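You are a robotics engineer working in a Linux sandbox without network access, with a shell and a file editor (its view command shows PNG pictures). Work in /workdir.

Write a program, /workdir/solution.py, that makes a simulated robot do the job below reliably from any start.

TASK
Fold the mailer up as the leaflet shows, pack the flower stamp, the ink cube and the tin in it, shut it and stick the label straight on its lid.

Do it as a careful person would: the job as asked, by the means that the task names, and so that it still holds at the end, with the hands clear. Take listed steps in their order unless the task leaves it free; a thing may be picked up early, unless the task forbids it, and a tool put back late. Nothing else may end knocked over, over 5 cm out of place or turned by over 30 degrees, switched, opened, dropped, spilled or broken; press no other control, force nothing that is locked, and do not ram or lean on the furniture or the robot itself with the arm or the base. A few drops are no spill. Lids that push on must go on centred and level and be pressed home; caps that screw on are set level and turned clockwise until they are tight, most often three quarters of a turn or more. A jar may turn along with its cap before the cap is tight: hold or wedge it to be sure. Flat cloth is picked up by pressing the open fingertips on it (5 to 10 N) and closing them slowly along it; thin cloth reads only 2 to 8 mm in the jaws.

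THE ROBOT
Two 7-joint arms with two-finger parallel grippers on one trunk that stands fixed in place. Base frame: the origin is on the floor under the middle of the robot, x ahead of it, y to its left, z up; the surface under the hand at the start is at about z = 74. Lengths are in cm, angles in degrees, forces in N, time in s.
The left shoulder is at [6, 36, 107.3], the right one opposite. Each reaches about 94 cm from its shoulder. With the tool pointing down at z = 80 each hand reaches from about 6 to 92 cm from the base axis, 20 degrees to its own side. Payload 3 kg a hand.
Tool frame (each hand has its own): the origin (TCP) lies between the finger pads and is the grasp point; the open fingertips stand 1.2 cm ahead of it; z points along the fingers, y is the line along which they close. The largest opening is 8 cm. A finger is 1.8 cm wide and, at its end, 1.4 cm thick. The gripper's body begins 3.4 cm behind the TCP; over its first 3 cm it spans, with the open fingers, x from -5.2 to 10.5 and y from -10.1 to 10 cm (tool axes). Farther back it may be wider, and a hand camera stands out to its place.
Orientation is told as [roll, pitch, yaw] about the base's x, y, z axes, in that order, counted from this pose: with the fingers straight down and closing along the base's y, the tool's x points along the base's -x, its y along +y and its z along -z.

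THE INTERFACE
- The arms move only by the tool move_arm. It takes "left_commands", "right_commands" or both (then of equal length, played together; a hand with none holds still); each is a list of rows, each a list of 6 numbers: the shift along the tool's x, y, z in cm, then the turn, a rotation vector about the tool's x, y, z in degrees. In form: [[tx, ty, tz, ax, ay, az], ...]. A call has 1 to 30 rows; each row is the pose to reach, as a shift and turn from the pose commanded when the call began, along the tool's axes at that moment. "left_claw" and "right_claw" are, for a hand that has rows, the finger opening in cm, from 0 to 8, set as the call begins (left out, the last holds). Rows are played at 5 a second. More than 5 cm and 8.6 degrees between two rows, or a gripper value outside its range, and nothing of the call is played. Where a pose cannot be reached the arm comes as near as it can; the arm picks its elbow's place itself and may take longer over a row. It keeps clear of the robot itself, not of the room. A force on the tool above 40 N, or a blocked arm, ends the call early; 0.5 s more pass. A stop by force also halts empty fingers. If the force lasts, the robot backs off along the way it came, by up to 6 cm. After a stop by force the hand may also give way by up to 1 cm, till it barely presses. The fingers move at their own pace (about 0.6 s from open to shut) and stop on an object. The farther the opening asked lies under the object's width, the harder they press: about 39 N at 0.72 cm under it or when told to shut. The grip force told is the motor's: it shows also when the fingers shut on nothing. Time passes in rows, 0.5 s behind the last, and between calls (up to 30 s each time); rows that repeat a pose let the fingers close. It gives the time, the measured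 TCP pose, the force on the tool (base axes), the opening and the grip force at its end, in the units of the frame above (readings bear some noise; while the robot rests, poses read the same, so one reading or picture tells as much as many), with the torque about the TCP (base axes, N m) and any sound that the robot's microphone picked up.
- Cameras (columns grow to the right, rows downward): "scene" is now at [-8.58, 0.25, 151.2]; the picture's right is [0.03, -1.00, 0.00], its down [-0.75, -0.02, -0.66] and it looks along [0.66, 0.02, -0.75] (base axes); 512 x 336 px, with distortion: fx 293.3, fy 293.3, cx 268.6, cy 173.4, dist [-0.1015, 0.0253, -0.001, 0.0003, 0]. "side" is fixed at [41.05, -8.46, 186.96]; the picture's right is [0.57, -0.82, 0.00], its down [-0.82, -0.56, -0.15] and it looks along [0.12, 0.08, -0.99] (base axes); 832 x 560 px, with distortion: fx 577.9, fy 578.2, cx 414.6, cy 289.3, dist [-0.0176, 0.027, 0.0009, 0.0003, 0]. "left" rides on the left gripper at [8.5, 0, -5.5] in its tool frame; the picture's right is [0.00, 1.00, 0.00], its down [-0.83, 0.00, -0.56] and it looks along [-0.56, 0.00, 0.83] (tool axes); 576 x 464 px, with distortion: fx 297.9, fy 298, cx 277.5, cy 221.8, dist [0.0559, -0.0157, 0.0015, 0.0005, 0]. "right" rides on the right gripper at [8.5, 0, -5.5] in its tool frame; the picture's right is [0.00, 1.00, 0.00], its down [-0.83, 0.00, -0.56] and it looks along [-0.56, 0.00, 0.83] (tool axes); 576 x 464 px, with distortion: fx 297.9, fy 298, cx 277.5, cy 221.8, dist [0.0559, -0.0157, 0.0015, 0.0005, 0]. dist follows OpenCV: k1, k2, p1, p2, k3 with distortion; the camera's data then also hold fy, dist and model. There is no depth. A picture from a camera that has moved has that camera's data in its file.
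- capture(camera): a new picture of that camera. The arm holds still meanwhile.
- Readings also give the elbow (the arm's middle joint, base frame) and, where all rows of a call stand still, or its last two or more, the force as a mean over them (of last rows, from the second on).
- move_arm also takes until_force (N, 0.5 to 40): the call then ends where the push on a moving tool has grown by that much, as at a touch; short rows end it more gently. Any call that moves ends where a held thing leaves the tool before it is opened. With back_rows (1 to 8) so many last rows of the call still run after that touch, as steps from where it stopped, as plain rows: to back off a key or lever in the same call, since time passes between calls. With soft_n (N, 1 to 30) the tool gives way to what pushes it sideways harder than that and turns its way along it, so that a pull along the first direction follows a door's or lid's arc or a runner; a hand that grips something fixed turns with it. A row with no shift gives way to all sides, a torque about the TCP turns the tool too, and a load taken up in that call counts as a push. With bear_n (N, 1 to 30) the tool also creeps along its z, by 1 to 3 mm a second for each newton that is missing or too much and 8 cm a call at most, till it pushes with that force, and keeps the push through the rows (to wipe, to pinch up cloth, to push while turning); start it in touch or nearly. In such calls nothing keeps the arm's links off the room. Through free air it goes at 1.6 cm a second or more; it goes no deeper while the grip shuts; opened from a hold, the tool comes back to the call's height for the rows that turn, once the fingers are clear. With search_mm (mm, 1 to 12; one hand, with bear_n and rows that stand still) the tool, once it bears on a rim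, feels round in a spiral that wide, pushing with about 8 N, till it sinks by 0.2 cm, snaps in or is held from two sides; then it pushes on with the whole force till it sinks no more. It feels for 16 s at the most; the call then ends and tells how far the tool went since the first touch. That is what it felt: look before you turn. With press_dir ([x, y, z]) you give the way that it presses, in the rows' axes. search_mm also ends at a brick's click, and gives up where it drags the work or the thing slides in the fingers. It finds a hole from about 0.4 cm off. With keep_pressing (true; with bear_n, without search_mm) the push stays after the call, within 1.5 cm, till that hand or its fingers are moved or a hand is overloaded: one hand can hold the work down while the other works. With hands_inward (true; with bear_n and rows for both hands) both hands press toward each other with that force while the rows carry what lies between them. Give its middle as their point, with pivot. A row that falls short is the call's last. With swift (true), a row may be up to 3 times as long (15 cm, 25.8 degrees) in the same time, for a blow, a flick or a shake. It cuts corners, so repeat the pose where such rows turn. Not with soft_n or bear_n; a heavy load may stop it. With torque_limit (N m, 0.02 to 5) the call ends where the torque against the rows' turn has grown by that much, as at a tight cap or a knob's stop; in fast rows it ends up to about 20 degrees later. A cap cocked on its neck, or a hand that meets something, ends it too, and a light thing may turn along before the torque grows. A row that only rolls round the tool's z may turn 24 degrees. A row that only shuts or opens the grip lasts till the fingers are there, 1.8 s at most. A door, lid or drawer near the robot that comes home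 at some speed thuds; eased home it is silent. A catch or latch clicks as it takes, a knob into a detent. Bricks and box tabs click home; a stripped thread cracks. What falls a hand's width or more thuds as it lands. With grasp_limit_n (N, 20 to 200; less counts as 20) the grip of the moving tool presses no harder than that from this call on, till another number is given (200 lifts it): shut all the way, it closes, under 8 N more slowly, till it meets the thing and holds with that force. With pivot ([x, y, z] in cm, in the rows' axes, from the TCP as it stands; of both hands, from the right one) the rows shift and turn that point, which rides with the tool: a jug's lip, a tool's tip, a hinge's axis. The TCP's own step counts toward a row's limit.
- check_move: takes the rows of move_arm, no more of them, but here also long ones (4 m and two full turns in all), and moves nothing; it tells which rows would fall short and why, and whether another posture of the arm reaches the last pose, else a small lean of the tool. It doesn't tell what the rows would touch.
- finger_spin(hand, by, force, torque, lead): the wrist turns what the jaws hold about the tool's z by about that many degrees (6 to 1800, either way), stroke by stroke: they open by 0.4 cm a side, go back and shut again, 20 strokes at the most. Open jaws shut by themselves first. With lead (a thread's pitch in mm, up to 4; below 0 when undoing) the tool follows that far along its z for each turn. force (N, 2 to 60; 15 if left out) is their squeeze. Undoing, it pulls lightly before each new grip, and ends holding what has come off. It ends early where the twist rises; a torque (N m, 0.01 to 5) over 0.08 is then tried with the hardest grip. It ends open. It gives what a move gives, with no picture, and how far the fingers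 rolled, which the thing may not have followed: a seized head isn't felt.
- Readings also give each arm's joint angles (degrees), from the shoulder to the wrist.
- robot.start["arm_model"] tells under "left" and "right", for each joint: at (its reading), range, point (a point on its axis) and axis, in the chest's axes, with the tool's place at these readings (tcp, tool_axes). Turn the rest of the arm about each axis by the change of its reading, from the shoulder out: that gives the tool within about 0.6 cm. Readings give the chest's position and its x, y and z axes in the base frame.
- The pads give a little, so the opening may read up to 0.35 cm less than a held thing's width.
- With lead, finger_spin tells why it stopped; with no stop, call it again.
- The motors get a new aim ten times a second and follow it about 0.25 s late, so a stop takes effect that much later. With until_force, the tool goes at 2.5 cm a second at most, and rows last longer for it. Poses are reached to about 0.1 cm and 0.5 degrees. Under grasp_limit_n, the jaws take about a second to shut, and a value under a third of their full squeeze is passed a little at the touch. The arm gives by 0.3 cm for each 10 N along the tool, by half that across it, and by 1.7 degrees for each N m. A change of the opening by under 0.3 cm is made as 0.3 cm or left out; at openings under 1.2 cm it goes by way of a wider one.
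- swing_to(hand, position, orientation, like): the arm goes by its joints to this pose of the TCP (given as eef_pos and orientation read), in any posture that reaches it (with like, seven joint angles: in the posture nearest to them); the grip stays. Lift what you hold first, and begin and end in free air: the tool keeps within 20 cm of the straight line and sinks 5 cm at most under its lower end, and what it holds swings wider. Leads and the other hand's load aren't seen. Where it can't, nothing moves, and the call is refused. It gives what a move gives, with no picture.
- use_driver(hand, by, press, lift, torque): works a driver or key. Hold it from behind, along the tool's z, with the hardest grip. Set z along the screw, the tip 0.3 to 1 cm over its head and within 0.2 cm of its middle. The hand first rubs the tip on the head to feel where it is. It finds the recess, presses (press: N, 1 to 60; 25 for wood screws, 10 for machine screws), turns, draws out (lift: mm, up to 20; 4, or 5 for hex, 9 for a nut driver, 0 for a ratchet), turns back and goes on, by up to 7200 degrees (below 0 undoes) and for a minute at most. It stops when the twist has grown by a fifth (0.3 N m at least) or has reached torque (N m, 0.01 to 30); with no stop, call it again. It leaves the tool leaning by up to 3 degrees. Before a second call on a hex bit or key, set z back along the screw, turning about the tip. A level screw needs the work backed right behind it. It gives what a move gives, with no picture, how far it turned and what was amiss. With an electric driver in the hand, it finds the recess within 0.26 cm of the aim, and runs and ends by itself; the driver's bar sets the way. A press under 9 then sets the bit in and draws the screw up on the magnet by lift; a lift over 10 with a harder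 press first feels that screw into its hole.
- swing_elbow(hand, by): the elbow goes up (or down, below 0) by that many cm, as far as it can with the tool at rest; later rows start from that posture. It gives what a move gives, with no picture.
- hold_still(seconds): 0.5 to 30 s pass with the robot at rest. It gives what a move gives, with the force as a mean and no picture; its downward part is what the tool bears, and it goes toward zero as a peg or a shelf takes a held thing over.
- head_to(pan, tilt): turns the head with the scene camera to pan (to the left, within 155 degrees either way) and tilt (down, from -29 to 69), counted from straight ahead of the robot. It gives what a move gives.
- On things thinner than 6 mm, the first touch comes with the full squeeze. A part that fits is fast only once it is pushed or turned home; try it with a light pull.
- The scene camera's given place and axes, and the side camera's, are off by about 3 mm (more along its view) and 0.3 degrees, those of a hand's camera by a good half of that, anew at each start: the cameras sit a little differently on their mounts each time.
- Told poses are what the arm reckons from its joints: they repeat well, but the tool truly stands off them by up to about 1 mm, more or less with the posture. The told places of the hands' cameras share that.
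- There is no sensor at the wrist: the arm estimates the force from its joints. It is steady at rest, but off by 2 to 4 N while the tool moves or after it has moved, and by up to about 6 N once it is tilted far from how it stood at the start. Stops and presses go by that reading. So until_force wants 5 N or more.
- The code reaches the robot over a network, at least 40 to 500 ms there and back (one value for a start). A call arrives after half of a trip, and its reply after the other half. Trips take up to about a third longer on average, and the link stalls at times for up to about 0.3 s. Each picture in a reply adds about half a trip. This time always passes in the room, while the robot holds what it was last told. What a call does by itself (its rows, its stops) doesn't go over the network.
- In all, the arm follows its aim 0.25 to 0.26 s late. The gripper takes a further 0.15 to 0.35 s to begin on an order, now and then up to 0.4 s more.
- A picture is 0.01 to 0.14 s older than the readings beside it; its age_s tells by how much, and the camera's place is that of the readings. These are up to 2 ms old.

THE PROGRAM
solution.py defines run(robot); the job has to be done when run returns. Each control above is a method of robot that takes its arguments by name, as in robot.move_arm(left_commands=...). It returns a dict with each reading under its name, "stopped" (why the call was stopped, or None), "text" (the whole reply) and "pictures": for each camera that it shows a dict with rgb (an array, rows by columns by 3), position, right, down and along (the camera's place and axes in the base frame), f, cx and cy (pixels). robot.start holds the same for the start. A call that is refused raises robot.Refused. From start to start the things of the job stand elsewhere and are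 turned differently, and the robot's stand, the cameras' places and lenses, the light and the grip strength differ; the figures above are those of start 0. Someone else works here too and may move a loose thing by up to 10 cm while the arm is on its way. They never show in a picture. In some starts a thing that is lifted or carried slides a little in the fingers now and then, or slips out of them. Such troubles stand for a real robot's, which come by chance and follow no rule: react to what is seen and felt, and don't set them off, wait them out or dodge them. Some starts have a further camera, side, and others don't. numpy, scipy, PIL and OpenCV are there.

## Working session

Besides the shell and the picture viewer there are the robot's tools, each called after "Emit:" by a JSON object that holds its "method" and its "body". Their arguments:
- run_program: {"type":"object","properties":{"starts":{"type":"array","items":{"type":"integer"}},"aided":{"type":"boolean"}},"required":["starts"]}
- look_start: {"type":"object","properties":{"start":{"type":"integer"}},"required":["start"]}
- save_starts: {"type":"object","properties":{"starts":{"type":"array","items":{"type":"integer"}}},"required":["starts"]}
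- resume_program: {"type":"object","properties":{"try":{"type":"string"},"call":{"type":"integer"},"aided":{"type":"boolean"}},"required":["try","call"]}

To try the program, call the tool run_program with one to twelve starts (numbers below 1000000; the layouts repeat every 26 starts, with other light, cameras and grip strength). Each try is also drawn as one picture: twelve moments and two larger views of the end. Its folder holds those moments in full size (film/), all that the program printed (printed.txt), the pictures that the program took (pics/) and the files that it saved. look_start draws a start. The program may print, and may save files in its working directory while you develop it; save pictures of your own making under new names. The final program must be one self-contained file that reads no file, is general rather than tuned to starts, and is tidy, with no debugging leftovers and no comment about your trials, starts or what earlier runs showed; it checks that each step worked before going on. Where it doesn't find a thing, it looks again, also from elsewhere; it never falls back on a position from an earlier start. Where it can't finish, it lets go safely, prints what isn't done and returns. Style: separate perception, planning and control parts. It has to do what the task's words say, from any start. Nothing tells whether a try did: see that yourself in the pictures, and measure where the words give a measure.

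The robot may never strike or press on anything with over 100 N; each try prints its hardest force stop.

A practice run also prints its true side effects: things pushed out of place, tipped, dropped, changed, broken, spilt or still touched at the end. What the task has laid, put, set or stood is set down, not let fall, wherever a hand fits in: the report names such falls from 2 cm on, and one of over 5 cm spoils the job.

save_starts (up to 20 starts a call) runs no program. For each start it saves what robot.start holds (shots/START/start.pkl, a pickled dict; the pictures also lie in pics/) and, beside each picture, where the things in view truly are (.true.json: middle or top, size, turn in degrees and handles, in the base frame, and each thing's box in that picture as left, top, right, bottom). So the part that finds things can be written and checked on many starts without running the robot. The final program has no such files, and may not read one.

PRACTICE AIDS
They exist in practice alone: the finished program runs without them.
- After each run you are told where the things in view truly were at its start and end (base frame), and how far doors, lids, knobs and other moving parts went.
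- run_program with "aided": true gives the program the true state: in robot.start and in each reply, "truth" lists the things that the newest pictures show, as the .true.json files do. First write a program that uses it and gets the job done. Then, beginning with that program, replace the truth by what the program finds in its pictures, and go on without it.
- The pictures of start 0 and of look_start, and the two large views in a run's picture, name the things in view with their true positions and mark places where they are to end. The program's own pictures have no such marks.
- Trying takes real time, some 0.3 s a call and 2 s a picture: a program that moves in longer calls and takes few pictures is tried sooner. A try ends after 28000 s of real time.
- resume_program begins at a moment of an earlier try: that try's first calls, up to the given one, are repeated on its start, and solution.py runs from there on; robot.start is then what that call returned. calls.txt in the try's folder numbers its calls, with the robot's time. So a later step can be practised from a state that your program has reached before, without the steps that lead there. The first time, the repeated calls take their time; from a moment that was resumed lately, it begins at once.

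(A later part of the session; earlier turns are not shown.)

```bash
cd /workdir; ls; wc -l src/*; cat runs/058_start0/log.txt | tail -80 | cut -c1-260
```

```text
L
S
T
build
dev
pics
runs
shots
solution.py
src
start0
tmp
  117 src/a_geo.py
   67 src/b_blank.py
  250 src/bb_see.py
   99 src/bc_plan.py
  171 src/c_ctrl.py
   66 src/d_truth.py
  817 src/e_job.py
   17 src/z_run.py
 1604 total
   mismatch [0.18]
   look 11 err [0.1  0.25] 0.6 lid=5/-1
629 low+2:tin[0.  1.7 1.1]/0/155 ink[-3.1 -2.2  1.1]/0/-180 flo[ 2.2 -2.2  4.1]/0/-180 None  | l p=[ 2.16 -2.62  5.03] F=[0.  0.3 1.2] w=4.9 q=[ 75  28 -29 133  33  25  18]
630 lowered:tin[0.  1.7 1. ]/0/155 ink[-3.1 -2.2  1.1]/1/-180 flo[ 2.2 -2.2  2.3]/0/-180 None  | l p=[ 2.23 -2.62  3.2 ] F=[-0.1  0.9  3.8] w=4.9 q=[ 73  31 -26 132  36  23  17]
633 opened:tin[-0.1  1.7  1. ]/0/155 ink[-3.2 -2.1  1.1]/0/-180 flo[ 2.3 -2.2  1.1]/0/-180 None  | l p=[ 2.26 -2.63  3.19] F=[0.2 0.6 3.6] w=5.91 q=[ 73  31 -26 132  35  23  17]
636 out:tin[-0.1  1.7  1. ]/0/155 ink[-3.2 -2.2  1.1]/0/-180 flo[ 2.3 -2.2  1.1]/0/-180 None  | l p=[ 2.2  -3.53 10.94] F=[-0.9 -1.2  0.4] w=5.91 q=[ 84  19 -38 136  24  30  26]
   mismatch [0.19]
   look 13 err [0.08 0.22] 0.6 lid=5/-1
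== wings call 267
650 wall held: (45.8,4.2,0.1 -90 0) F=89 B=89 Lo=90 Lt=96 Li=83 Lfe=90 Lbe=90 Rt=89 | l p=[-8.37 -3.84  7.82] F=[ 1.6 -2.8 21. ] w=0.0 q=[ 141  -37 -131  159  -27  -20  -47]
650 to wing: (45.8,4.2,0.1 -90 0) F=89 B=89 Lo=90 Lt=96 Li=83 Lfe=90 Lbe=90 Rt=89 | r p=[29.23  1.62 22.1 ] F=[-1.3 -2.1  1.8] w=3.01 H=21 q=[ 48 -11 -34 147  -9  42  21]
658 wing 20: (45.8,4.2,0.1 -90 0) F=89 Lo=90 Lt=96 Li=83 Lfe=90 Lbe=90 Lw=-6 Rt=89 Rbe=90 Rw=18 | r p=[12.66  4.47 13.4 ] F=[3.3 0.4 1. ] w=0.0 H=22 q=[ 52  30 -40 134 105  87 -64]
660 wing 50: (45.8,4.2,0.2 -90 0) F=89 Lo=90 Lt=96 Li=83 Lfe=90 Lbe=90 Lw=-7 Rt=89 Rbe=90 Rw=47 | r p=[11.38  2.85 13.44] F=[-0.3 -0.9  2.5] w=0.0 H=23 q=[ 54  28 -39 136 106  86 -65]
662 wing 90: (45.7,4.2,0.3 -90 2) F=89 lid=8 Lo=90 Lt=96 Li=83 Lfe=90 Lbe=90 Ro=90 Rt=89 Rw=96 | r p=[ 8.68  1.24 13.42] F=[ 3.9 -0.6  0.4] w=0.0 H=20 q=[ 57  27 -38 138 110  83 -65]
663 wing 120: (45.7,4.2,0.2 -90 1) F=89 lid=2 Lo=90 Lt=96 Li=83 Lfe=90 Lbe=90 Rt=89 Ri=90 Rw=137 | r p=[ 6.42  1.58 13.44] F=[ 2.1 -2.2  3.4] w=0.0 H=20 q=[ 58  27 -36 136 112  81 -64]
665 wing 155: (45.7,4.2,0.1 -90 0) F=90 lid=-4 Lo=90 Lt=96 Li=83 Lfe=90 Lbe=90 Rt=89 Rw=163 | r p=[ 4.68  4.09 13.44] F=[ 1.  -3.1  2.7] w=0.0 H=20 q=[ 58  31 -36 131 113  81 -61]
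678 wing done: (45.8,4.2,0.1 -90 0) F=90 B=89 Lo=90 Lt=97 Li=83 Lfe=90 Lbe=90 Rt=89 | r p=[29.04  1.53 22.05] F=[-0.8 -1.6  0.6] w=0.0 H=21 q=[ 40 -10 -25 147  -7  42  19]
   mismatch [0.21, 0.21]
   look 14 err [0.07 0.17] -0.1 lid=5/-2 Rw=85/96
692 wall held: (45.8,4.2,0.1 -90 0) F=90 B=89 Lt=96 Ro=90 Rt=89 Ri=90 Rfe=90 Rbe=90 Rw=96 | r p=[ 8.41 -3.84  7.9 ] F=[-0.1 -2.4 21.9] w=0.0 q=[ 147  -55 -109  149   43  -27 -104]
692 to wing: (45.8,4.2,0.1 -90 0) F=90 B=89 Lt=96 Ro=90 Rt=89 Ri=90 Rfe=90 Rbe=90 Rw=96 | l p=[-29.     1.92  22.13] F=[-0.7  1.3  0.3] w=0.0 H=22 q=[ 72 -32 -69 147 -40  51 -41]
   elbow l [ 59 -21 -57 149 -25  45  22] [ 25 -13 -22 150  -7  41   9] [-0.1  -0.01  0.07]
703 wing 20: (45.7,4.3,0.2 -90 1) F=90 Lt=96 Lbe=90 Lw=15 Ro=90 Rt=89 Ri=90 Rfe=90 Rbe=90 Rw=96 | l p=[-12.66   4.43  13.47] F=[ 1.4 -0.6  1.2] w=0.0 H=22 q=[ 32  25 -30 136  92  86 -68]
705 wing 50: (45.7,4.3,0.2 -90 1) F=90 Lt=96 Lbe=90 Lw=40 Ro=90 Rt=89 Ri=90 Rfe=90 Rbe=90 Rw=96 | l p=[-11.31   2.83  13.48] F=[ 1.7 -1.   0.1] w=0.0 H=22 q=[ 34  23 -31 139  94  85 -69]
706 wing 90: (45.7,4.3,0.5 -89 3) lid=18 Lo=90 Lt=96 Lw=92 Ro=90 Rt=89 Ri=90 Rfe=90 Rbe=90 Rw=96 | l p=[-8.74  1.14 13.47] F=[-0.3 -1.3  1.2] w=0.0 H=19 q=[ 37  21 -29 142  97  82 -69]
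708 wing 120: (45.7,4.3,0.3 -90 1) F=90 lid=4 Lt=96 Lw=140 Ro=90 Rt=89 Ri=90 Rfe=90 Rbe=90 Rw=96 | l p=[-6.45  1.45 13.45] F=[ 1.9 -2.5 -1.3] w=0.0 H=22 q=[ 38  22 -27 140  99  80 -69]
710 wing 155: (45.7,4.3,0.2 -90 1) lid=-2 Lt=96 Lw=167 Ro=90 Rt=89 Ri=90 Rfe=90 Rbe=90 Rw=96 | l p=[-4.68  4.03 13.45] F=[ 1.5 -4.2 -0.8] w=0.0 H=22 q=[ 38  25 -25 135 101  80 -66]
723 wing done: (45.8,4.3,0.1 -90 0) F=90 B=89 lid=2 Lt=96 Ro=90 Rt=89 Ri=90 Rfe=90 Rbe=90 Rw=96 | l p=[-29.06   1.97  22.15] F=[-0.1  1.4  0.9] w=0.0 H=22 q=[ 19 -12 -15 150  -5  41   7]
   mismatch [0.22, 0.22]
   look 15 err [0.2  0.13] -0.2 lid=8/2 Lw=101/167 Rw=84/96
== lid call 298
723 to lid: (45.8,4.3,0.1 -90 0) F=90 B=89 lid=2 Lt=96 Ro=90 Rt=89 Ri=90 Rfe=90 Rbe=90 Rw=96 | l p=[-29.09   1.95  22.15] F=[-0.1  1.4  0.9] w=0.0 H=22 q=[ 19 -12 -15 150  -5  41   7]
731 lid 25: (45.8,4.3,0.1 -90 0) F=90 lid=23 tuck=3 Lw=98 Ro=90 Rt=89 Ri=90 Rfe=90 Rbe=90 Rw=96 | l p=[-4.45  0.04 21.56] F=[-0.3  1.1  1.3] w=0.0 H=22 q=[ 32  -1   1 138   0  41  34]
733 lid 45: (45.7,4.3,0.1 -89 0) F=90 lid=41 tuck=11 Lw=98 Ro=90 Rt=89 Ri=90 Rfe=90 Rbe=90 Rw=96 | l p=[-4.52 -4.35 18.47] F=[-0.7  1.4  2.8] w=0.0 H=22 q=[ 34  -2   3 146   0  35  37]
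735 lid 90: (45.4,4.4,0.1 -88 0) F=90 tuck=59 Lfe=90 Lw=98 Ro=90 Rt=89 Ri=90 Rfe=90 Rbe=90 Rw=130 | l p=[-4.6  -9.93  7.43] F=[-1.6  1.   3.9] w=0.0 H=21 q=[ 41  10   0 154  -1  15  43]
742 tuck 72: (45.5,4.4,0.1 -88 0) F=91 tuck=91 Lfe=90 Lw=98 Ro=90 Rt=89 Ri=90 Rfe=90 Rbe=90 Rw=125 | l p=[-4.6  -8.16  4.59] F=[-1.5 -1.3  0.5] w=0.0 H=20 q=[ 39  16   0 151  -1  11  41]
746 tuck up: (45.7,4.4,0.1 -89 0) lid=44 tuck=114 Lt=96 Lw=98 Ro=90 Rt=89 Ri=90 Rfe=90 Rbe=90 Rw=96 | l p=[-4.58 -4.74 10.99] F=[-0.5 -3.   2.1] w=0.0 H=20 q=[ 37   8   0 148   0  23  37]
748 tuck in: (45.9,4.3,0.1 -90 0) F=91 tuck=109 Lt=96 Lfe=90 Lw=98 Ro=90 Rt=90 Ri=90 Rfe=90 Rw=102 | l p=[-4.56 -6.06  7.94] F=[-1.3 -1.4  2.7] w=0.0 H=21 q=[ 38  12   0 149   0  18  39]
751 let go: (46.1,4.2,0.3 -92 1) F=91 lid=40 tuck=114 Lw=98 Ro=90 Rt=90 Ri=90 Rfe=90 Rbe=90 Rw=96 | l p=[-3.12 -2.8  14.6 ] F=[-1.2 -1.6  1.9] w=0.0 H=20 q=[ 37   5   0 143   0  30  37]
756 pressed: (47.2,3.5,0.1 -99 0) F=91 lid=67 tuck=113 Lt=96 Lw=98 Ro=90 Rt=90 Ri=90 Rfe=90 Rw=101 | l p=[-3.05 -3.51  8.32] F=[-7.5 -4.5 15.8] w=0.0 H=22 q=[ 36  14   1 144   0  19  38]
763 shut: (47.2,3.5,0.1 -99 0) F=91 lid=63 tuck=110 Lw=98 Ro=90 Rt=90 Ri=90 Rfe=90 Rbe=90 Rw=101 | l p=[-2.99 -3.55 10.77] F=[-0.8 -0.3  1.3] w=0.0 H=22 q=[ 37  10   1 144  -1  24  39]
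   off r c314 [-0.1   0.29  0.16] 0.3 [ 49 -11 -34 147 -10  42 -52]
   mismatch [0.38, 0.41]
   look 16 err [-0.09 -0.1 ] 2.5 lid=90/63
   TRUTH USED
== put_label call 316
   off r c317 [-0.08  0.34  0.14] 0.3 [ 48  -9 -35 145  -8  42 -55]
   off r c318 [-0.15  0.28  0.28] 0.4 [ 40  17 -36 117  13  49 -67]
   see 17 label (array([ 0.05, -0.15]), np.float64(-0.5)) 
   off r c320 [-0.05  0.27  0.25] 0.4 [ 40  18 -36 116  13  49 -67]
   swung 783.0 None [9.5, -0.4, -7.8, 141.1, 126.6, 18.3, -49.9]
783 swung:lab[31.7 22.7  7.5]/0/36 None  | r p=[35.07 18.24 22.46] F=[-1.  -1.2  1.7] w=2.6 q=[  9   0  -7 141 126  18 -49]
   snap 18 lab0
788 at label:lab[31.7 22.7  7.5]/0/36 None  | r p=[33.83 19.85  8.42] F=[ 0.3 -2.   2.4] w=2.6 q=[  9  22  -9 134 144  32 -69]
   snap 19 lab1
   >> 789.8 c326 ['stopped in row 2 (right hand):  40 N ; ']
791 pinched:lab[31.5 22.9  8.3]/0/36 None  | r p=[33.86 19.96  9.14] F=[-0.4 -3.4 22.1] w=0.05 q=[  9  21  -9 135 144  33 -69]
   snap 20 lab2
794 half peeled:lab[30.8 24.   9.4]/27/36 None  | r p=[32.97 21.19 11.31] F=[ 0.3 -3.1  1.9] w=0.02 q=[  9  19  -8 132 141  28 -64]
   snap 21 lab3
800 peeled:lab[30.2 24.8 19.5]/43/36 None  | r p=[32.11 22.42 22.19] F=[ 1.1 -1.8  0.8] w=0.02 q=[  9   7  -5 132 125  16 -46]
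   snap 22 lab4
   snap 23 lab5
   swung 807.3 None [28.4, 11.6, 20.1, 130.0, -83.8, 48.5, -141.6]
809 over lid:lab[ 1.8  4.4 11.3]/43/0 None  | r p=[ 1.95  1.34 14.15] F=[ 0.1 -0.9  1.9] w=0.02 q=[  26   21   22  127  -92   51 -132]
   snap 24 lab6
812 3.5:lab[1.9 1.1 8.6]/27/0 None  | r p=[ 2.   -2.48 10.63] F=[-0.2 -2.1  2.9] w=0.02 q=[  30   24   22  129  -94   54 -126]
   snap 25 lab7
816 laid:lab[1.9 0.4 7.4]/1/0 None  | r p=[ 1.95 -3.45  8.57] F=[ 1.3 -1.4  4.1] w=0.02 q=[  31   27   22  128  -95   55 -123]
   snap 26 lab8
832 pinned:lab[1.9 0.4 7.4]/4/0 None  | l p=[1.83 1.54 8.05] F=[ 1.7 -1.1  8. ] w=0.0 q=[  50   34  -16  108   27   58 -178]
833 opened:lab[1.9 0.3 7.4]/15/0 None  | r p=[ 1.99 -3.43  8.96] F=[-0.6  0.3  2.4] w=1.2 H=8 q=[  31   27   22  129  -95   55 -123]
   snap 27 lab9
837 drawn:lab[1.8 0.2 6.9]/9/0 None  | r p=[ 1.95 -7.    9.01] F=[-0.3 -0.7  1.3] w=1.22 H=8 q=[  33   26   24  131  -92   57 -122]
   snap 28 lab10
844 wiped:lab[ 1.6 -5.3  6.6]/1/-5 None  | l p=[ 1.71 -3.8   8.08] F=[0.4 3.5 3.3] w=0.0 q=[  52   27  -15  119   27   52 -177]
847 stuck:lab[ 1.7 -4.6  9.1]/33/-4 None  | l p=[ 1.72 -3.83 19.04] F=[0.9 0.6 1. ] w=0.0 q=[  51   15  -16  119   20   63 -171]
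   snap 29 lab11
   snap 30 lab12
== end call 356
```

```bash
cd /workdir; cat src/e_job.py
```

```text
# ---------------------------------------------------------------------------
# Planning: the steps of the job, in the blank's frame
# ---------------------------------------------------------------------------

SIDE = {'left': -1.0, 'right': 1.0}         # along the blank's x, as it lies for the work
EAR_OPENING = 6.0
Item = namedtuple('Item', 'width height period place')     # period: degrees between two grips that are alike
ITEMS = {'tin': Item(4.4, 1.7, 10, (0.0, 1.25)), 'ink cube': Item(3.4, 1.8, 90, (-3.1, -2.6)),
         'flower stamp': Item(5.0, 1.8, 180, (2.2, -2.6))}
LABEL_LEAN = 52                             # as flat as the table lets the hand lie
LABEL_X = 2.0                               # the leaflet shows the label this far right of the lid's middle
PEEL_BAR = -1.7                             # where the label leaves the feeder, from the label's middle
HOLD = 21.0                                 # holds the work down
CREASE_TIME = 6.0                           # a fold sets while it is held


def ear_push(hand, wall, angle):
    """A finger behind an ear that is folded by `angle`. At the back the hand leans past the lid's wing.
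    The finger first slides toward the crease: else it tips the wall over till the ear's edge jams on the flap."""
    s, name = SIDE[hand], f'{hand} {wall} ear'

    def along(*values):
        return np.interp(angle, [-16, 0, 25, 50, 70, 95, 125, 150], values)

    if wall == 'back':
        skew, radius = along(93, 93, 86, 74, 62, 52, 38, 20), along(5.1, 5.1, 4.7, 4.3, 4.2, 4.2, 4.4, 4.6)
        outward, ahead = along(28, 28, 31, 33, 34, 34, 29, 14), along(-5, 1, 3, 0, -2, -3, -6, -10)
    else:
        skew, radius = along(-38, -36, -30, -24, -18, -12, -10, -10), along(4.4, 4.4, 3.8, 3.5, 3.8, 4.3, 4.6, 4.7)
        outward, ahead = along(6, 6, 8, 10, 10, 12, 14, 15), along(-6, -6, -6, -4, -2, 0, 2, 4)
    panel = panel_poses({wall: along(84, 84, 84, 84, 84, 84, 82, 79), name: angle})[name]
    point = panel @ vec(s * (EAR_X + radius), (1 if wall == 'back' else -1) * (DEPTH + 2.4), 0)
    pose = tool((*point[:2], 2.4), turn(Z, s * skew) @ -Y, (s * outward, ahead), at=(0, -s * EAR_OPENING / 2, TIP))
    inward = unit(panel.R[:, 2] * (1, 1, 0))
    return pose.shifted(-FINGER * abs(inward @ pose.R[:, 0]) * inward)


def looking(target, camera, height, slant):
    """A pose that high over the target from which the hand camera sees it at that slant."""
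    return tool(target + ((height + 5.5) * np.tan(np.radians(slant)) - 8.5) * unit(camera) + height * Z, camera)


class Job(Dev):
    def __init__(self, robot):
        self.arms = Arms(robot)
        self.correction = Pose()                # of the scene camera's pose
        self.room = self.board = self.label = None
        self.box, self.angles = None, {}        # the mailer's pose and folds

    def go(self, hand, *poses, **options):
        return self.arms.go(hand, *[self.box @ pose for pose in poses], **options)

    def both(self, ways, claws=None, **options):
        return self.arms.move({hand: [self.box @ pose for pose in way] for hand, way in ways.items()}, claws, **options)

    def here(self, hand):
        return self.box.inverse() @ self.arms.aim[hand]

    def aside(self, hand, like):
        """A pose in free air on the hand's own side of the blank, turned as `like` is."""
        camera = turn(Z, lean_and_yaw(self.box.R @ like.R, hand)[1]) @ -X
        place = vec(np.clip(self.box.p[0], 48, 56), self.box.p[1] + 29 * OUTWARD[hand], self.box.p[2] + 22)
        return self.box.inverse() @ tool(place, camera)

    def from_aside(self, hand, like, *poses, **options):
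        """Goes through these poses by way of the hand's place aside, where it turns as `like` is."""
        self.go(hand, self.aside(hand, like), **options)
        self.arms.straighten(hand)
        self.go(hand, *poses, **options)

    def view(self, camera):
        picture = self.arms.picture(camera)
        self.keep(camera)  #DEV
        return View(picture, self.correction if camera == 'scene' else Pose())

    def look(self, *free, guesses=({},)):
        """Reads the mailer's pose, and these folds, anew. It tries each of the guesses at the folds."""
        if self.mock(): return self.angles.update(guesses[0])  #DEV
        views = [self.view('scene')]
        fits = [fit_mailer(views, self.box, {**self.angles, **guess}, free) for guess in guesses]
        if min(fit.mismatch for fit in fits) > 0.2:
            fits += [fit_mailer(views, search_mailer(views[0], self.box, fit.angles), fit.angles, free) for fit in fits]
        print('   mismatch', [round(float(fit.mismatch), 2) for fit in fits])  #DEV
        self.box, self.angles, _ = min(fits, key=lambda fit: fit.mismatch)
        self.compare(free)  #DEV

    def survey(self):
        """Finds everything on the table, and sets the scene camera right by what the hand cameras see."""
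        arms = self.arms
        arms.move({hand: [tool((55, 40 * sign, 110), sign * Y)] for hand, sign in OUTWARD.items()})
        if self.mock(): return self.pretend()  #DEV
        picture = arms.picture('scene')
        self.keep('scene')  #DEV
        scene = View(picture)
        blank = find_flat_blank(scene)
        if blank is None:
            raise Trouble('the blank was not found')
        blank = fit_mailer([scene], blank, {}).box
        arms.move({hand: [looking(blank @ (0, 4, 0), sign * Y, 28, 38)] for hand, sign in OUTWARD.items()})
        self.box = fit_mailer([self.view(hand) for hand in OUTWARD], blank, {}).box
        self.compare()  #DEV
        self.correction = fit_camera(self.view('scene'), self.box)
        print('correction', self.correction.p, Rotation.from_matrix(self.correction.R).as_rotvec(degrees=True))  #DEV
        scene = View(picture, self.correction)
        self.board, self.label = find_board(scene), find_label(scene)
        if self.board is None or self.label is None:
            raise Trouble('the board or the label was not found')
        self.room = Room(*find_table_span(scene), self.board, self.label)

    def clear_board(self):
        """Slides the board aside a little where it lies on the blank or leaves too little room."""
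        arms, shift = self.arms, self.room.make_room(self.box)
        if not shift.any():
            return
        spot = max(self.board @ [(0, y, 1) for y in (-4.2, 4.2)], key=lambda spot: np.linalg.norm(spot[:2] - SHOULDER['left']))
        on_board = tool(spot, max((sign * self.board.R[:, 1] for sign in (1, -1)), key=lambda v: v @ vec(-0.5, 1, 0)), at=(0, 0, TIP))
        on_blank = self.box @ tool((4, 0, CARD + 1), self.box.R.T @ -Y, at=(0, 0, TIP))
        arms.move({'left': [on_board.shifted(14 * Z), on_board.shifted(2 * Z)],
                   'right': [on_blank.shifted(14 * Z), on_blank]}, {'left': 6, 'right': 5})
        arms.press_down('right', 20)
        if not arms.go('left', on_board, step=0.5, until_force=9):
            arms.touch_down('left')
            arms.bear('left', 9, 4)
            arms.shift('left', shift, step=0.4, bear_n=9)
            self.board = self.board.shifted(shift)
        self.trace(f'board slid {shift}', 'left')  #DEV
        self.let_go('left')
        self.let_go('right')
        self.look()
        self.see_board()

    def see_board(self):
        if self.mock(): return self.room.set_board(self.board)  #DEV
        self.board = find_board(self.view('scene')) or self.board
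        self.room.set_board(self.board)
        if not self.mock(): T = things(self.arms.shot); print('board', self.board.p, self.board.yaw, T.get('project board', {}).get('centre'), T.get('project board', {}).get('yaw'))  #DEV

    def lift_edge(self, hand, on_edge, length, inward, cling, last):
        """Lifts a flat panel by pushing on its edge with the force `cling`, as a fingernail would. Then gets behind it and folds it by `last`.
        on_edge(out, height) puts the fingertip that far from the crease and that high over the table."""
        arms = self.arms
        touched = arms.touch_down(hand)       # there is no table beside an edge that overhangs it
        floor = self.here(hand).p[2] - TIP if touched else -0.1
        height, out = floor + 0.05, length + 0.5
        self.go(hand, on_edge(length + 0.8, floor + 0.3), on_edge(length + 0.6, floor + 0.1), *[on_edge(out, height)] * 2)
        idle, push = arms.force(hand), 0
        while push < cling:
            told = (self.box.inverse() @ arms.pose(hand)).p[2] - TIP
            height += np.clip(floor + 0.03 - told, -0.04, 0.04) + (0.03 if (arms.force(hand) - idle)[2] > 4 else 0)
            out -= 0.25 if push < 3.5 else 0.15
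            if out < length - 1.5:
                raise Trouble("a panel's edge was not felt")
            self.go(hand, *[on_edge(out, height)] * 2, step=0.1)
            push = (idle - arms.force(hand)) @ self.box.R @ inward
            if self.mock(): push = (length - out) * 30  #DEV
            else: print(f'   squeeze {length - out:.2f} h{height - floor:.2f} z{(self.box.inverse() @ arms.pose(hand)).p[2] - TIP - floor:.2f} P{push:.0f} Z{(arms.force(hand) - idle)[2]:.0f}')  #DEV
        beyond, floor = length - out - 0.35, height
        self.trace(f'edge beyond {beyond:.2f} floor {floor:.2f}', hand)  #DEV

        def on_arc(angle, radius, under=0.0):
            a = np.radians(angle)
            return on_edge(radius * np.cos(a) - beyond, floor + radius * np.sin(a) - under)

        way = [on_arc(a, length - np.interp(a, [0, 8, 25, 45, 64], [0.35, 0.35, 0.5, 0.5, 0.35])) for a in steps(0, 64, 4)]
        self.go(hand, *way[:9])  #DEV
        self.trace('36', hand); way = way[9:]  #DEV
        self.go(hand, *way, *[way[-1]] * 5)
        self.trace('64', hand)  #DEV
        self.go(hand, on_arc(62, length + 1), on_arc(35, length + 1.5), on_arc(15, length + 1.2), on_arc(15, length + 0.7, 0.9), step=1.5)
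        self.trace('behind', hand)  #DEV
        self.go(hand, *[on_arc(a, np.interp(a, [70, 100], [length, length - 1.2]), np.interp(a, [15, 25, 70, 100], [0.9, 1.2, 1.2, 0]))
                        for a in steps(10, last, 7)], step=1.5)

    def lift_front(self, cling):
        """Lifts the front wall off the table by its edge while the other hand holds the base down."""
        arms = self.arms
        worker = 'right' if self.box.R[1, 1] > -0.05 else 'left'
        holder = OTHER[worker]
        outward, ahead, _ = self.box.R.T @ (OUTWARD[worker] * Y)
        x = 5.0 * np.sign(outward) if abs(outward) > 0.5 else -3.0 * np.sign(self.box.R[0, 0])
        hold = standing(tool((x - 4.5 * outward, 3.4, 0), Y, (-14 * outward, 30), at=(FINGER, 0, TIP)), 0, CARD + 1)

        def on_edge(out, height):
            lean = np.interp(out, [1.0, 4.0], [17, 0]) * vec(outward, min(1.3 * ahead, 0))
            pose = tool((x, -DEPTH - out, height), -Y, lean, at=(-FINGER, 0, TIP))
            return pose.shifted(-THICK * abs(np.sin(np.radians(lean[0]))) * Z)

        start = on_edge(FRONT + 0.8, 1.0)
        self.trace('to front')  #DEV
        self.both({worker: [self.aside(worker, start)], holder: [self.aside(holder, hold)]}, {worker: 0, holder: 0})
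        self.both({worker: [start.shifted(vec(0, -2, 13)), start], holder: [hold.shifted(12 * Z), hold]})
        arms.press_down(holder, HOLD)
        self.lift_edge(worker, on_edge, FRONT, Y, cling, 104)
        arms.wait(3)
        self.trace('front over', worker)  #DEV
        self.go(worker, self.here(worker).shifted(-7 * Y), start.shifted(vec(0, -1, 14)), self.aside(worker, start), step=3)
        self.let_go(holder)
        self.trace('front up')  #DEV

    def raise_front(self):
        for cling in (9, 7, 11, 9):
            try:
                self.lift_front(cling)
            except Trouble:
                self.draw_back()
            self.look('front', guesses=({'front': 55}, {'front': 10}))
            if self.angles['front'] > 40:
                return
        raise Trouble('the front wall did not rise')

    def draw_back(self):
        """Takes both hands up and aside."""
        for hand in OUTWARD:
            self.let_go(hand)

    def front_grip(self, lean):
        """The pose that pinches the front wall and holds it upright."""
        return tool((5.0, -DEPTH, HEIGHT - 1.2), X, (lean, 0))

    def take_front(self, lean):
        """Closes the jaws round the front wall where it leans, which draws the blank under the hand.
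        Returns the grip, with the blank lying on the table."""
        grip, ahead = self.front_grip(lean), -3.7 / np.tan(np.radians(self.angles['front'])) * Y
        over = grip.shifted(ahead)
        drawn = min((ahead, ahead / 2, 0 * ahead), key=lambda end: sum(self.room.crowding(self.box @ Pose(v)) for v in (end, end - ahead)))
        low, high = grip.shifted(drawn).backed(-0.7), grip.shifted(drawn + 0.7 * Z)
        self.from_aside('right', grip, over.backed(9), over.backed(4), claw=6)
        self.go('right', over.backed(-0.7), low, step=2)
        self.go('right', *[low] * 4, grip.shifted(drawn), high, high, high, claw=0)
        self.box = self.box @ Pose(drawn)
        self.trace('pinched', 'right')  #DEV
        if self.arms.opening('right') < CARD / 2:
            raise Trouble('the front wall is not in the jaws')
        self.arms.touch_down('right', 1.8)
        self.trace('pinched low', 'right')  #DEV
        return Pose((*grip.p[:2], self.here('right').p[2]), grip.R)

    def leave_front(self, grip):
        self.go('right', *[grip.shifted(-d * Y) for d in (0, 0.3, 0.7, 1.0, 1.0)], claw=7)
        clear = grip.shifted(-Y).backed(5)
        self.go('right', clear, clear.shifted(vec(3, 0, 5)), self.aside('right', grip))
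        self.box = self.box @ Pose(0.7 * Y)

    def draw_blank(self, grip, goal):
        frames = self.room.way(self.box, goal) if np.linalg.norm(goal.p - self.box.p) > 5 or abs(self.box.yaw - goal.yaw) > 8 else [goal]
        self.arms.go('right', *[frame @ grip.shifted(0.4 * Z) for frame in frames], goal @ grip, step=2.5, swing=6)
        self.box = goal
        self.trace('placed', 'right')  #DEV

    def place_blank(self):
        """Draws the blank to the first work place by its front wall."""
        self.trace('to pinch')  #DEV
        grip = self.take_front(0)
        self.draw_blank(grip, self.room.places()[0])
        self.leave_front(grip)
        self.look('front')
        self.see_board()

    def crease_back(self):
        """Carries the base up and over the back wall, which the other hand holds down."""
        arms, grip = self.arms, self.take_front(18)
        self.draw_blank(grip, self.room.places()[0])
        press = standing(tool((-9.0, 11.5, 0), Y, (-3, 33), at=(FINGER, 0, TIP)), 0, CARD + 1)
        self.from_aside('left', press, press.shifted(14 * Z), press, claw=0)
        arms.press_down('left', 12)
        self.trace('pressed')  #DEV

        def carried(base, wall):
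            return grip.turned(FRONT_CREASE, X, 90 - wall).turned(BACK_CREASE, X, -base)

        way = [carried(a, 90 - 0.7 * a) for a in steps(0, 114, 7)]
< truncated lines 274-548 >
... 'lid': lid, 'tuck': tuck}, 'tuck', s * 4.5, 23.51 + 4.0, -CARD / 2)
            return tool(point, -Y, at=(FINGER * np.interp(lid + tuck, [80, 100], [1, -1]), 0, TIP))

        def on_lid(lid):
            return tool(on_panel({'back': 90, 'lid': lid}, 'lid', s * 3.0, 22.3, -CARD / 2), -Y, at=(FINGER, 0, TIP))

        def way(*folds):
            return [on_tuck(*fold) for fold in folds]

        start = on_tuck(-18, 0)
        self.trace('to lid', hand)  #DEV
        self.from_aside(hand, start, start.shifted(vec(s * 14, -3, 7)), start.shifted(7 * Z), start, claw=0)
        for a0, a1 in ((-18, 25), (25, 45), (45, 90)):  #DEV
            self.go(hand, *[on_tuck(a, 2) for a in steps(a0, a1, 5)])
            self.trace(f'lid {a1}', hand)  #DEV
        self.go(hand, *way((90, 10), (90, 25), (89, 41), (88, 57), (86, 72)), step=0.6)
        self.arms.wait(3)
        self.trace('tuck 72', hand)  #DEV
        self.go(hand, *way((75, 84), (63, 96), (55, 105), (50, 120)), step=0.7)
        self.trace('tuck up', hand)  #DEV
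        self.go(hand, *way((52, 123), (60, 116), (67, 109)), step=0.7)
        self.trace('tuck in', hand)  #DEV
        inside = on_tuck(67, 109)
        self.go(hand, inside.shifted(-2 * Y), inside.shifted(vec(0, -2, 8)), on_lid(67).shifted(3 * Z), step=2)
        self.trace('let go', hand)  #DEV
        self.go(hand, *[on_lid(a) for a in steps(62, 86, 3)])
        self.arms.bear(hand, 15, 10)
        self.trace('pressed', hand)  #DEV
        self.arms.lift_off(hand)
        self.arms.wait(5)
        self.trace('shut', hand)  #DEV

    def top_at(self, place, name):
        """The point over that place where the thing's top is, standing on the board or on the table."""
        on_board = np.all(abs((self.board.inverse() @ vec(*place[:2], 0))[:2]) < np.divide(BOARD_SIZE, 2))
        return vec(*place[:2], (BOARD_TOP if on_board else TABLE) + ITEMS[name].height)

    def see_item(self, hand, name, near, reach):
        if self.mock(): return self.true_item(name)  #DEV
        view = self.view(hand)
        item = find_item(view, name, self.top_at(near, name), reach)
        item = item and find_item(view, name, self.top_at(item.p, name), 6)
        self.compare_item(name, item)  #DEV
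        return item

    def locate(self, name):
        """Looks for a thing from over the board, then from other places round it."""
        for shift in ((0, 0), (0, -12), (-10, 6), (8, -6), (0, 12)):
            near = self.board.p + vec(*shift, 0)
            pose = looking(near, vec(-0.6, 0.8, 0), 24, 26)
            self.arms.go('left', pose.shifted(max(46 - pose.p[0], 0) * X))
            self.arms.straighten('left')
            item = self.see_item('left', name, near, 24)
            if item:
                return item
        raise Trouble(f'the {name} was not found')

    def beside_box(self, height):
        """From here a hand passes in front of the lid's wing into the box."""
        return tool((-25.5, -3.5, height), -Y, at=(0, 0, TIP))

    def take(self, hand, name, item):
        """Takes a thing by its top. Returns whether the jaws have it."""
        arms, width, clear = self.arms, ITEMS[name].width, 10
        for _ in range(4):
            cameras = [turn(Z, item.yaw + 90 + a) @ X for a in range(0, 360, ITEMS[name].period)]
            facing = vec(-0.8, 0.6, 0) if hand == 'left' else vec(-0.8, -0.6, 0)
            grip = tool(item.p - 1.1 * Z, max(cameras, key=lambda camera: camera @ facing), at=(0, 0, TIP))
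            arms.go(hand, grip.shifted(clear * Z), grip.shifted(5 * Z), grip.shifted(3 * Z), claw=min(width + 2.6, 8))
            self.trace('hover', hand)  #DEV
            seen, item = item, self.see_item(hand, name, item.p, 13)
            if item is None or np.linalg.norm(item.p - seen.p) < 0.8:
                break
            clear = 6
            arms.shift(hand, 3 * Z)
        if item is not None:
            grip = grip.shifted(item.p - seen.p)
            if not arms.go(hand, grip.shifted(2.2 * Z), grip, step=0.5, until_force=9):
                arms.go(hand, *[grip] * 3, claw=0)
                self.trace('gripped', hand)  #DEV
                if abs(arms.opening(hand) - width) < 0.5:
                    return True
                arms.go(hand, *[grip] * 3, claw=8)
        arms.shift(hand, 8 * Z)
        return False

    def set_in(self, hand, name):
        """Sets the thing in the jaws into the box, as low as the walls let the hand come. Returns whether it got there."""
        arms, (width, _, _, place) = self.arms, ITEMS[name]
        low = tool((*place, 2.2), -Y, (0, -9), at=(0, 0, TIP)) if place[1] > 0 else tool((*place, 1.95), -Y, at=(0, 0, TIP))
        over = low.shifted(vec(0, -0.8, 6.5))
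        raised = self.here(hand).shifted(3 * Z)
        past = raised.shifted(min(-25.5 - raised.p[0], 0) * X) if raised.p[1] > -3 else raised
        self.go(hand, raised, past, self.beside_box(4.5), step=3, loaded=True)
        self.trace('beside', hand)  #DEV
        if hand == 'left':
            self.look('lid')
        for way in ([self.beside_box(8.5).shifted(5 * X), Pose((over.p[0], min(over.p[1], -3.5), over.p[2]), over.R), over], [low.shifted(2 * Z)]):
            if abs(arms.opening(hand) - width) < 0.7:
                self.go(hand, *way, step=2.5, loaded=True)
        self.trace('low+2', hand)  #DEV
        held = abs(arms.opening(hand) - width) < 0.7
        if held:
            self.go(hand, low, step=0.5, until_force=8)
            self.trace('lowered', hand)  #DEV
            self.go(hand, *[self.here(hand)] * 4, claw=arms.opening(hand) + 1.0)
            self.trace('opened', hand)  #DEV
        self.go(hand, self.here(hand).shifted(3 * Z), step=1)
        if self.here(hand).p[0] > -20:
            clear = Pose((self.here(hand).p[0], -3.5, 11), over.R)
            self.go(hand, Pose((*self.here(hand).p[:2], 9.5), self.here(hand).R), clear, step=3)
            self.trace('out', hand); self.view(hand) if not self.mock() else 0  #DEV
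            self.go(hand, self.beside_box(12) if hand == 'left' else clear.shifted(vec(22, 0, 4)))
        return held

    def pack(self, name):
        self.trace('to ' + name)  #DEV
        for _ in range(5):
            item = self.locate(name)
            hand = 'left' if np.linalg.norm(item.p[:2] - SHOULDER['left']) > 33.5 else 'right'
            if hand == 'right':
                self.arms.go('left', tool((52, 66, 108), Y))
                self.look('lid')
                self.from_aside('right', self.beside_box(0), tool((12, -9, 16), -Y), tool((-20, -9, 16), -Y))
            done = self.take(hand, name, item) and self.set_in(hand, name)
            if hand == 'right':
                self.go('right', *([tool((-20, -9, 16), -Y), tool((12, -9, 16), -Y)] if self.here(hand).p[0] < 0 else []), self.aside(hand, self.here(hand)))
            if done:
                return
        raise Trouble(f'the {name} could not be packed')

    def move_box(self, hand, goal):
        """Slides the walled box, unless it is nearly there."""
        if np.linalg.norm(goal.p - self.box.p) > 1.5 or abs(goal.yaw - self.box.yaw) > 4:
            over = self.wall_finger(hand, WIDTH, 11)
            self.from_aside(hand, over, over.shifted(vec(SIDE[hand] * 10, -2, 3)), over, claw=4)
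            self.slide_box(hand, goal)
            self.go(hand, over.shifted(vec(SIDE[hand] * 10, -2, 3)), self.aside(hand, over))
            self.look('lid')

    def see_label(self):
        """Looks at the label from close by."""
        self.arms.go('right', looking(self.label.p, vec(-0.5, -1, 0), 14, 15))
        if self.mock(): return self.true_item('label')  #DEV
        label = find_label(self.view('right'), self.label)
        self.compare_item('label', label)  #DEV
        if label is None:
            raise Trouble('the label was not found')
        return label

    def take_label(self, label):
        """Pinches the label's free end from the front and peels it off the feeder. Returns the hand that has it."""
        arms, out = self.arms, -label.R[:, 1]
        wrist = label.p + 19 * out
        hand = 'left' if np.linalg.norm(wrist[:2] - SHOULDER['left']) < 79.5 else 'right'

        def pinch(along, height):
            return label @ tool((0, along, height), -X, (0, -LABEL_LEAN), at=(0, 0, TIP))

        def peeled(length):
            return pinch(PEEL_BAR + length - (0.9 + length) * np.cos(np.radians(55)), (0.9 + length) * np.sin(np.radians(55)))

        flipped = wrapped(heading(SHOULDER['right'] - label.p[:2]) - heading(out)) < 3
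        like = {'left': (60, 55, -4, 75, -65, 35, 15), 'right': (20, 22, -20, 138, 140, 28, -60) if flipped else (5, 20, 0, 140, -135, 30, -110)}[hand]
        if hand == 'left':
            arms.go('right', tool((50, -62, 108), -X))
        grip = pinch(-2.6, 0.2)
        arms.grip(hand, 2.6)
        if not arms.swing(hand, grip.shifted(2 * out + 14 * Z), like):
            raise Trouble('the label is out of reach')
        self.items = ['label']  #DEV
        self.trace('swung', hand)  #DEV
        arms.go(hand, grip.shifted(3 * out + 2 * Z), grip.shifted(2.5 * out), step=2.5)
        self.snap(hand, 'lab0')  #DEV
        arms.go(hand, grip, step=0.8)
        self.trace('at label', hand); self.snap(hand, 'lab1')  #DEV
        arms.go(hand, *[grip] * 4, claw=0)
        self.trace('pinched', hand); self.snap(hand, 'lab2')  #DEV
        arms.go(hand, *[peeled(length) for length in steps(0, 3, 0.4)])
        self.trace('half peeled', hand); self.snap(hand, 'lab3')  #DEV
        arms.go(hand, *[peeled(length) for length in steps(3, 6.4, 0.4)])
        arms.shift(hand, 8 * Z, step=2)
        self.trace('peeled', hand); self.snap(hand, 'lab4'); self.snap('scene', 'lab5')  #DEV
        return hand

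    def stick_label(self, hand, top=HEIGHT + 0.2, lean=LABEL_LEAN):
        """Lays the label on the lid from its far end on; the other hand pins it while the first lets go."""
        arms, other, free = self.arms, OTHER[hand], 6.7
        s, low = SIDE[other], THICK * np.sin(np.radians(lean)) + 0.25

        def held(height):
            reach = np.sqrt(free ** 2 - (1.08 * height) ** 2)
            return tool((LABEL_X, 4.0 - reach, top + height), -X, (0, -lean), at=(0, 0, TIP))

        def pressing(x, y):
            return standing(tool((LABEL_X + x, y, 0), Y, (s * 8, 20), at=(FINGER, 0, TIP)), 0, top + 1)

        like = {'left': (64, 20, -9, 135, -100, 33, 58), 'right': (47, 19, 3, 138, -105, 35, -123)}[hand]
        if lean < 30: like = (10, 10, 0, 130, 0, 40, 80 * OUTWARD[hand] + 10 * 0)  #DEV
        if not arms.swing(hand, self.box @ held(6).shifted(8 * Z), like):
            raise Trouble('the lid is out of reach')
        self.go(hand, held(6).shifted(Z), step=2)
        self.trace('over lid', hand); self.snap(hand, 'lab6')  #DEV
        self.go(hand, *[held(height) for height in steps(6, 3.5, 0.3)])
        self.trace('3.5', hand); self.snap(hand, 'lab7')  #DEV
        self.go(hand, *[held(height) for height in steps(3.5, low, 0.3)])
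        self.trace('laid', hand); self.snap(hand, 'lab8')  #DEV
        pin = pressing(0, 2.0)
        self.from_aside(other, pin, pin.shifted(vec(s * 12, 3, 6)), pin, claw=0)
        arms.press_down(other, 8)
        self.trace('pinned', other)  #DEV
        self.go(hand, *[held(low).shifted(0.45 * Z)] * 3, claw=1.2)
        self.trace('opened', hand); self.snap(hand, 'lab9')  #DEV
        self.go(hand, held(low).shifted(vec(0, -3.5, 0.45)), step=0.4)
        self.trace('drawn', hand); self.snap(hand, 'lab10')  #DEV
        self.go(hand, held(low).shifted(vec(0, -5, 4)), held(low).shifted(vec(0, -5, 4) + vec(-s * 22, 6, 10)))
        arms.bear(other, 7, 2)
        self.go(other, *[self.here(other).shifted(-d * Y) for d in steps(0, 5.5, 0.5)], bear_n=7)
        self.trace('wiped', other)  #DEV
        arms.lift_off(other)
        self.go(other, self.here(other).shifted(8 * Z))
        self.trace('stuck', other); self.snap(other, 'lab11'); self.snap('scene', 'lab12')  #DEV

    def put_label(self, **options):  #DEV
        self.arms.move({hand: [self.box @ self.aside(hand, self.here(hand))] for hand in OUTWARD})  #DEV
        self.stick_label(self.take_label(self.see_label()), **options)  #DEV

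    def first_half(self):  #DEV
        self.hold_flap('left'); self.deep_front(); self.deep_back(); self.let_go('left')  #DEV
        self.angles.update(front=85, back=85); self.look('front', 'back', 'lid')  #DEV

    def side(self, hand):
        for cling in (7, 5.5, 9, 7, 11):
            try:
                self.lift_flap(hand, cling)
                self.raise_side(hand)
                break
            except Trouble as trouble:
                print('   trouble', trouble)  #DEV
                self.arms.lift_off(hand)
                self.go(hand, self.wall_finger(hand, 24, 12), self.aside(hand, self.here(hand)))
                self.look('front', 'back', 'lid', f'{hand} inner')
        else:
            raise Trouble(f'the {hand} side did not rise')
        self.roll_side(hand)
        self.angles.update({f'{hand} {name}': 90 for name in ('outer', 'top', 'inner')})

    def left_half(self):  #DEV
        self.hold_flap('right'); self.fold_ears('left'); self.push_back_wall('left'); self.leave_back_wall('left'); self.right_front_wall('left')  #DEV
        self.angles.update({'left front ear': 90, 'left back ear': 90}); self.look('front', 'back', 'lid', 'left front ear', 'left back ear'); self.side('left'); self.let_go('right'); self.look('front', 'back', 'lid')  #DEV

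    def move_over(self):  #DEV
        self.slide_box('left', self.room.places()[1]); self.look('front', 'back', 'lid'); self.hold_wall('left')  #DEV

    def right_half(self):  #DEV
        self.fold_ears('right'); self.angles.update({'right front ear': 90, 'right back ear': 90}); self.look('front', 'back', 'lid', 'right front ear', 'right back ear')  #DEV
        self.side('right'); self.go('right', self.here('right').shifted(vec(8, -3, 4)), self.aside('right', self.here('right'))); self.leave_wall('left'); self.look('lid')  #DEV

    def pack_all(self):  #DEV
        self.move_box('right', self.room.packing_place(self.box)); self.items = list(ITEMS)  #DEV
        for name in ITEMS: self.pack(name)  #DEV
        self.items = 0; self.go('left', self.aside('left', self.here('left'))); self.look('lid'); self.move_box('right', self.room.places()[1])  #DEV

    def wings(self):  #DEV
        self.hold_wall('left'); self.fold_wing('right'); self.leave_wall('left'); self.angles['right wing'] = 85; self.look('lid', 'right wing'); self.hold_wall('right'); self.fold_wing('left')  #DEV
        self.angles['left wing'] = 85; self.look('lid', 'left wing', 'right wing')  #DEV

    def lid(self):  #DEV
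        self.shut_lid('left'); self.leave_wall('right'); self.go('left', self.here('left').shifted(6 * Z), self.aside('left', self.here('left')))  #DEV
        self.angles.update(lid=90, tuck=92); self.look('lid')  #DEV
```

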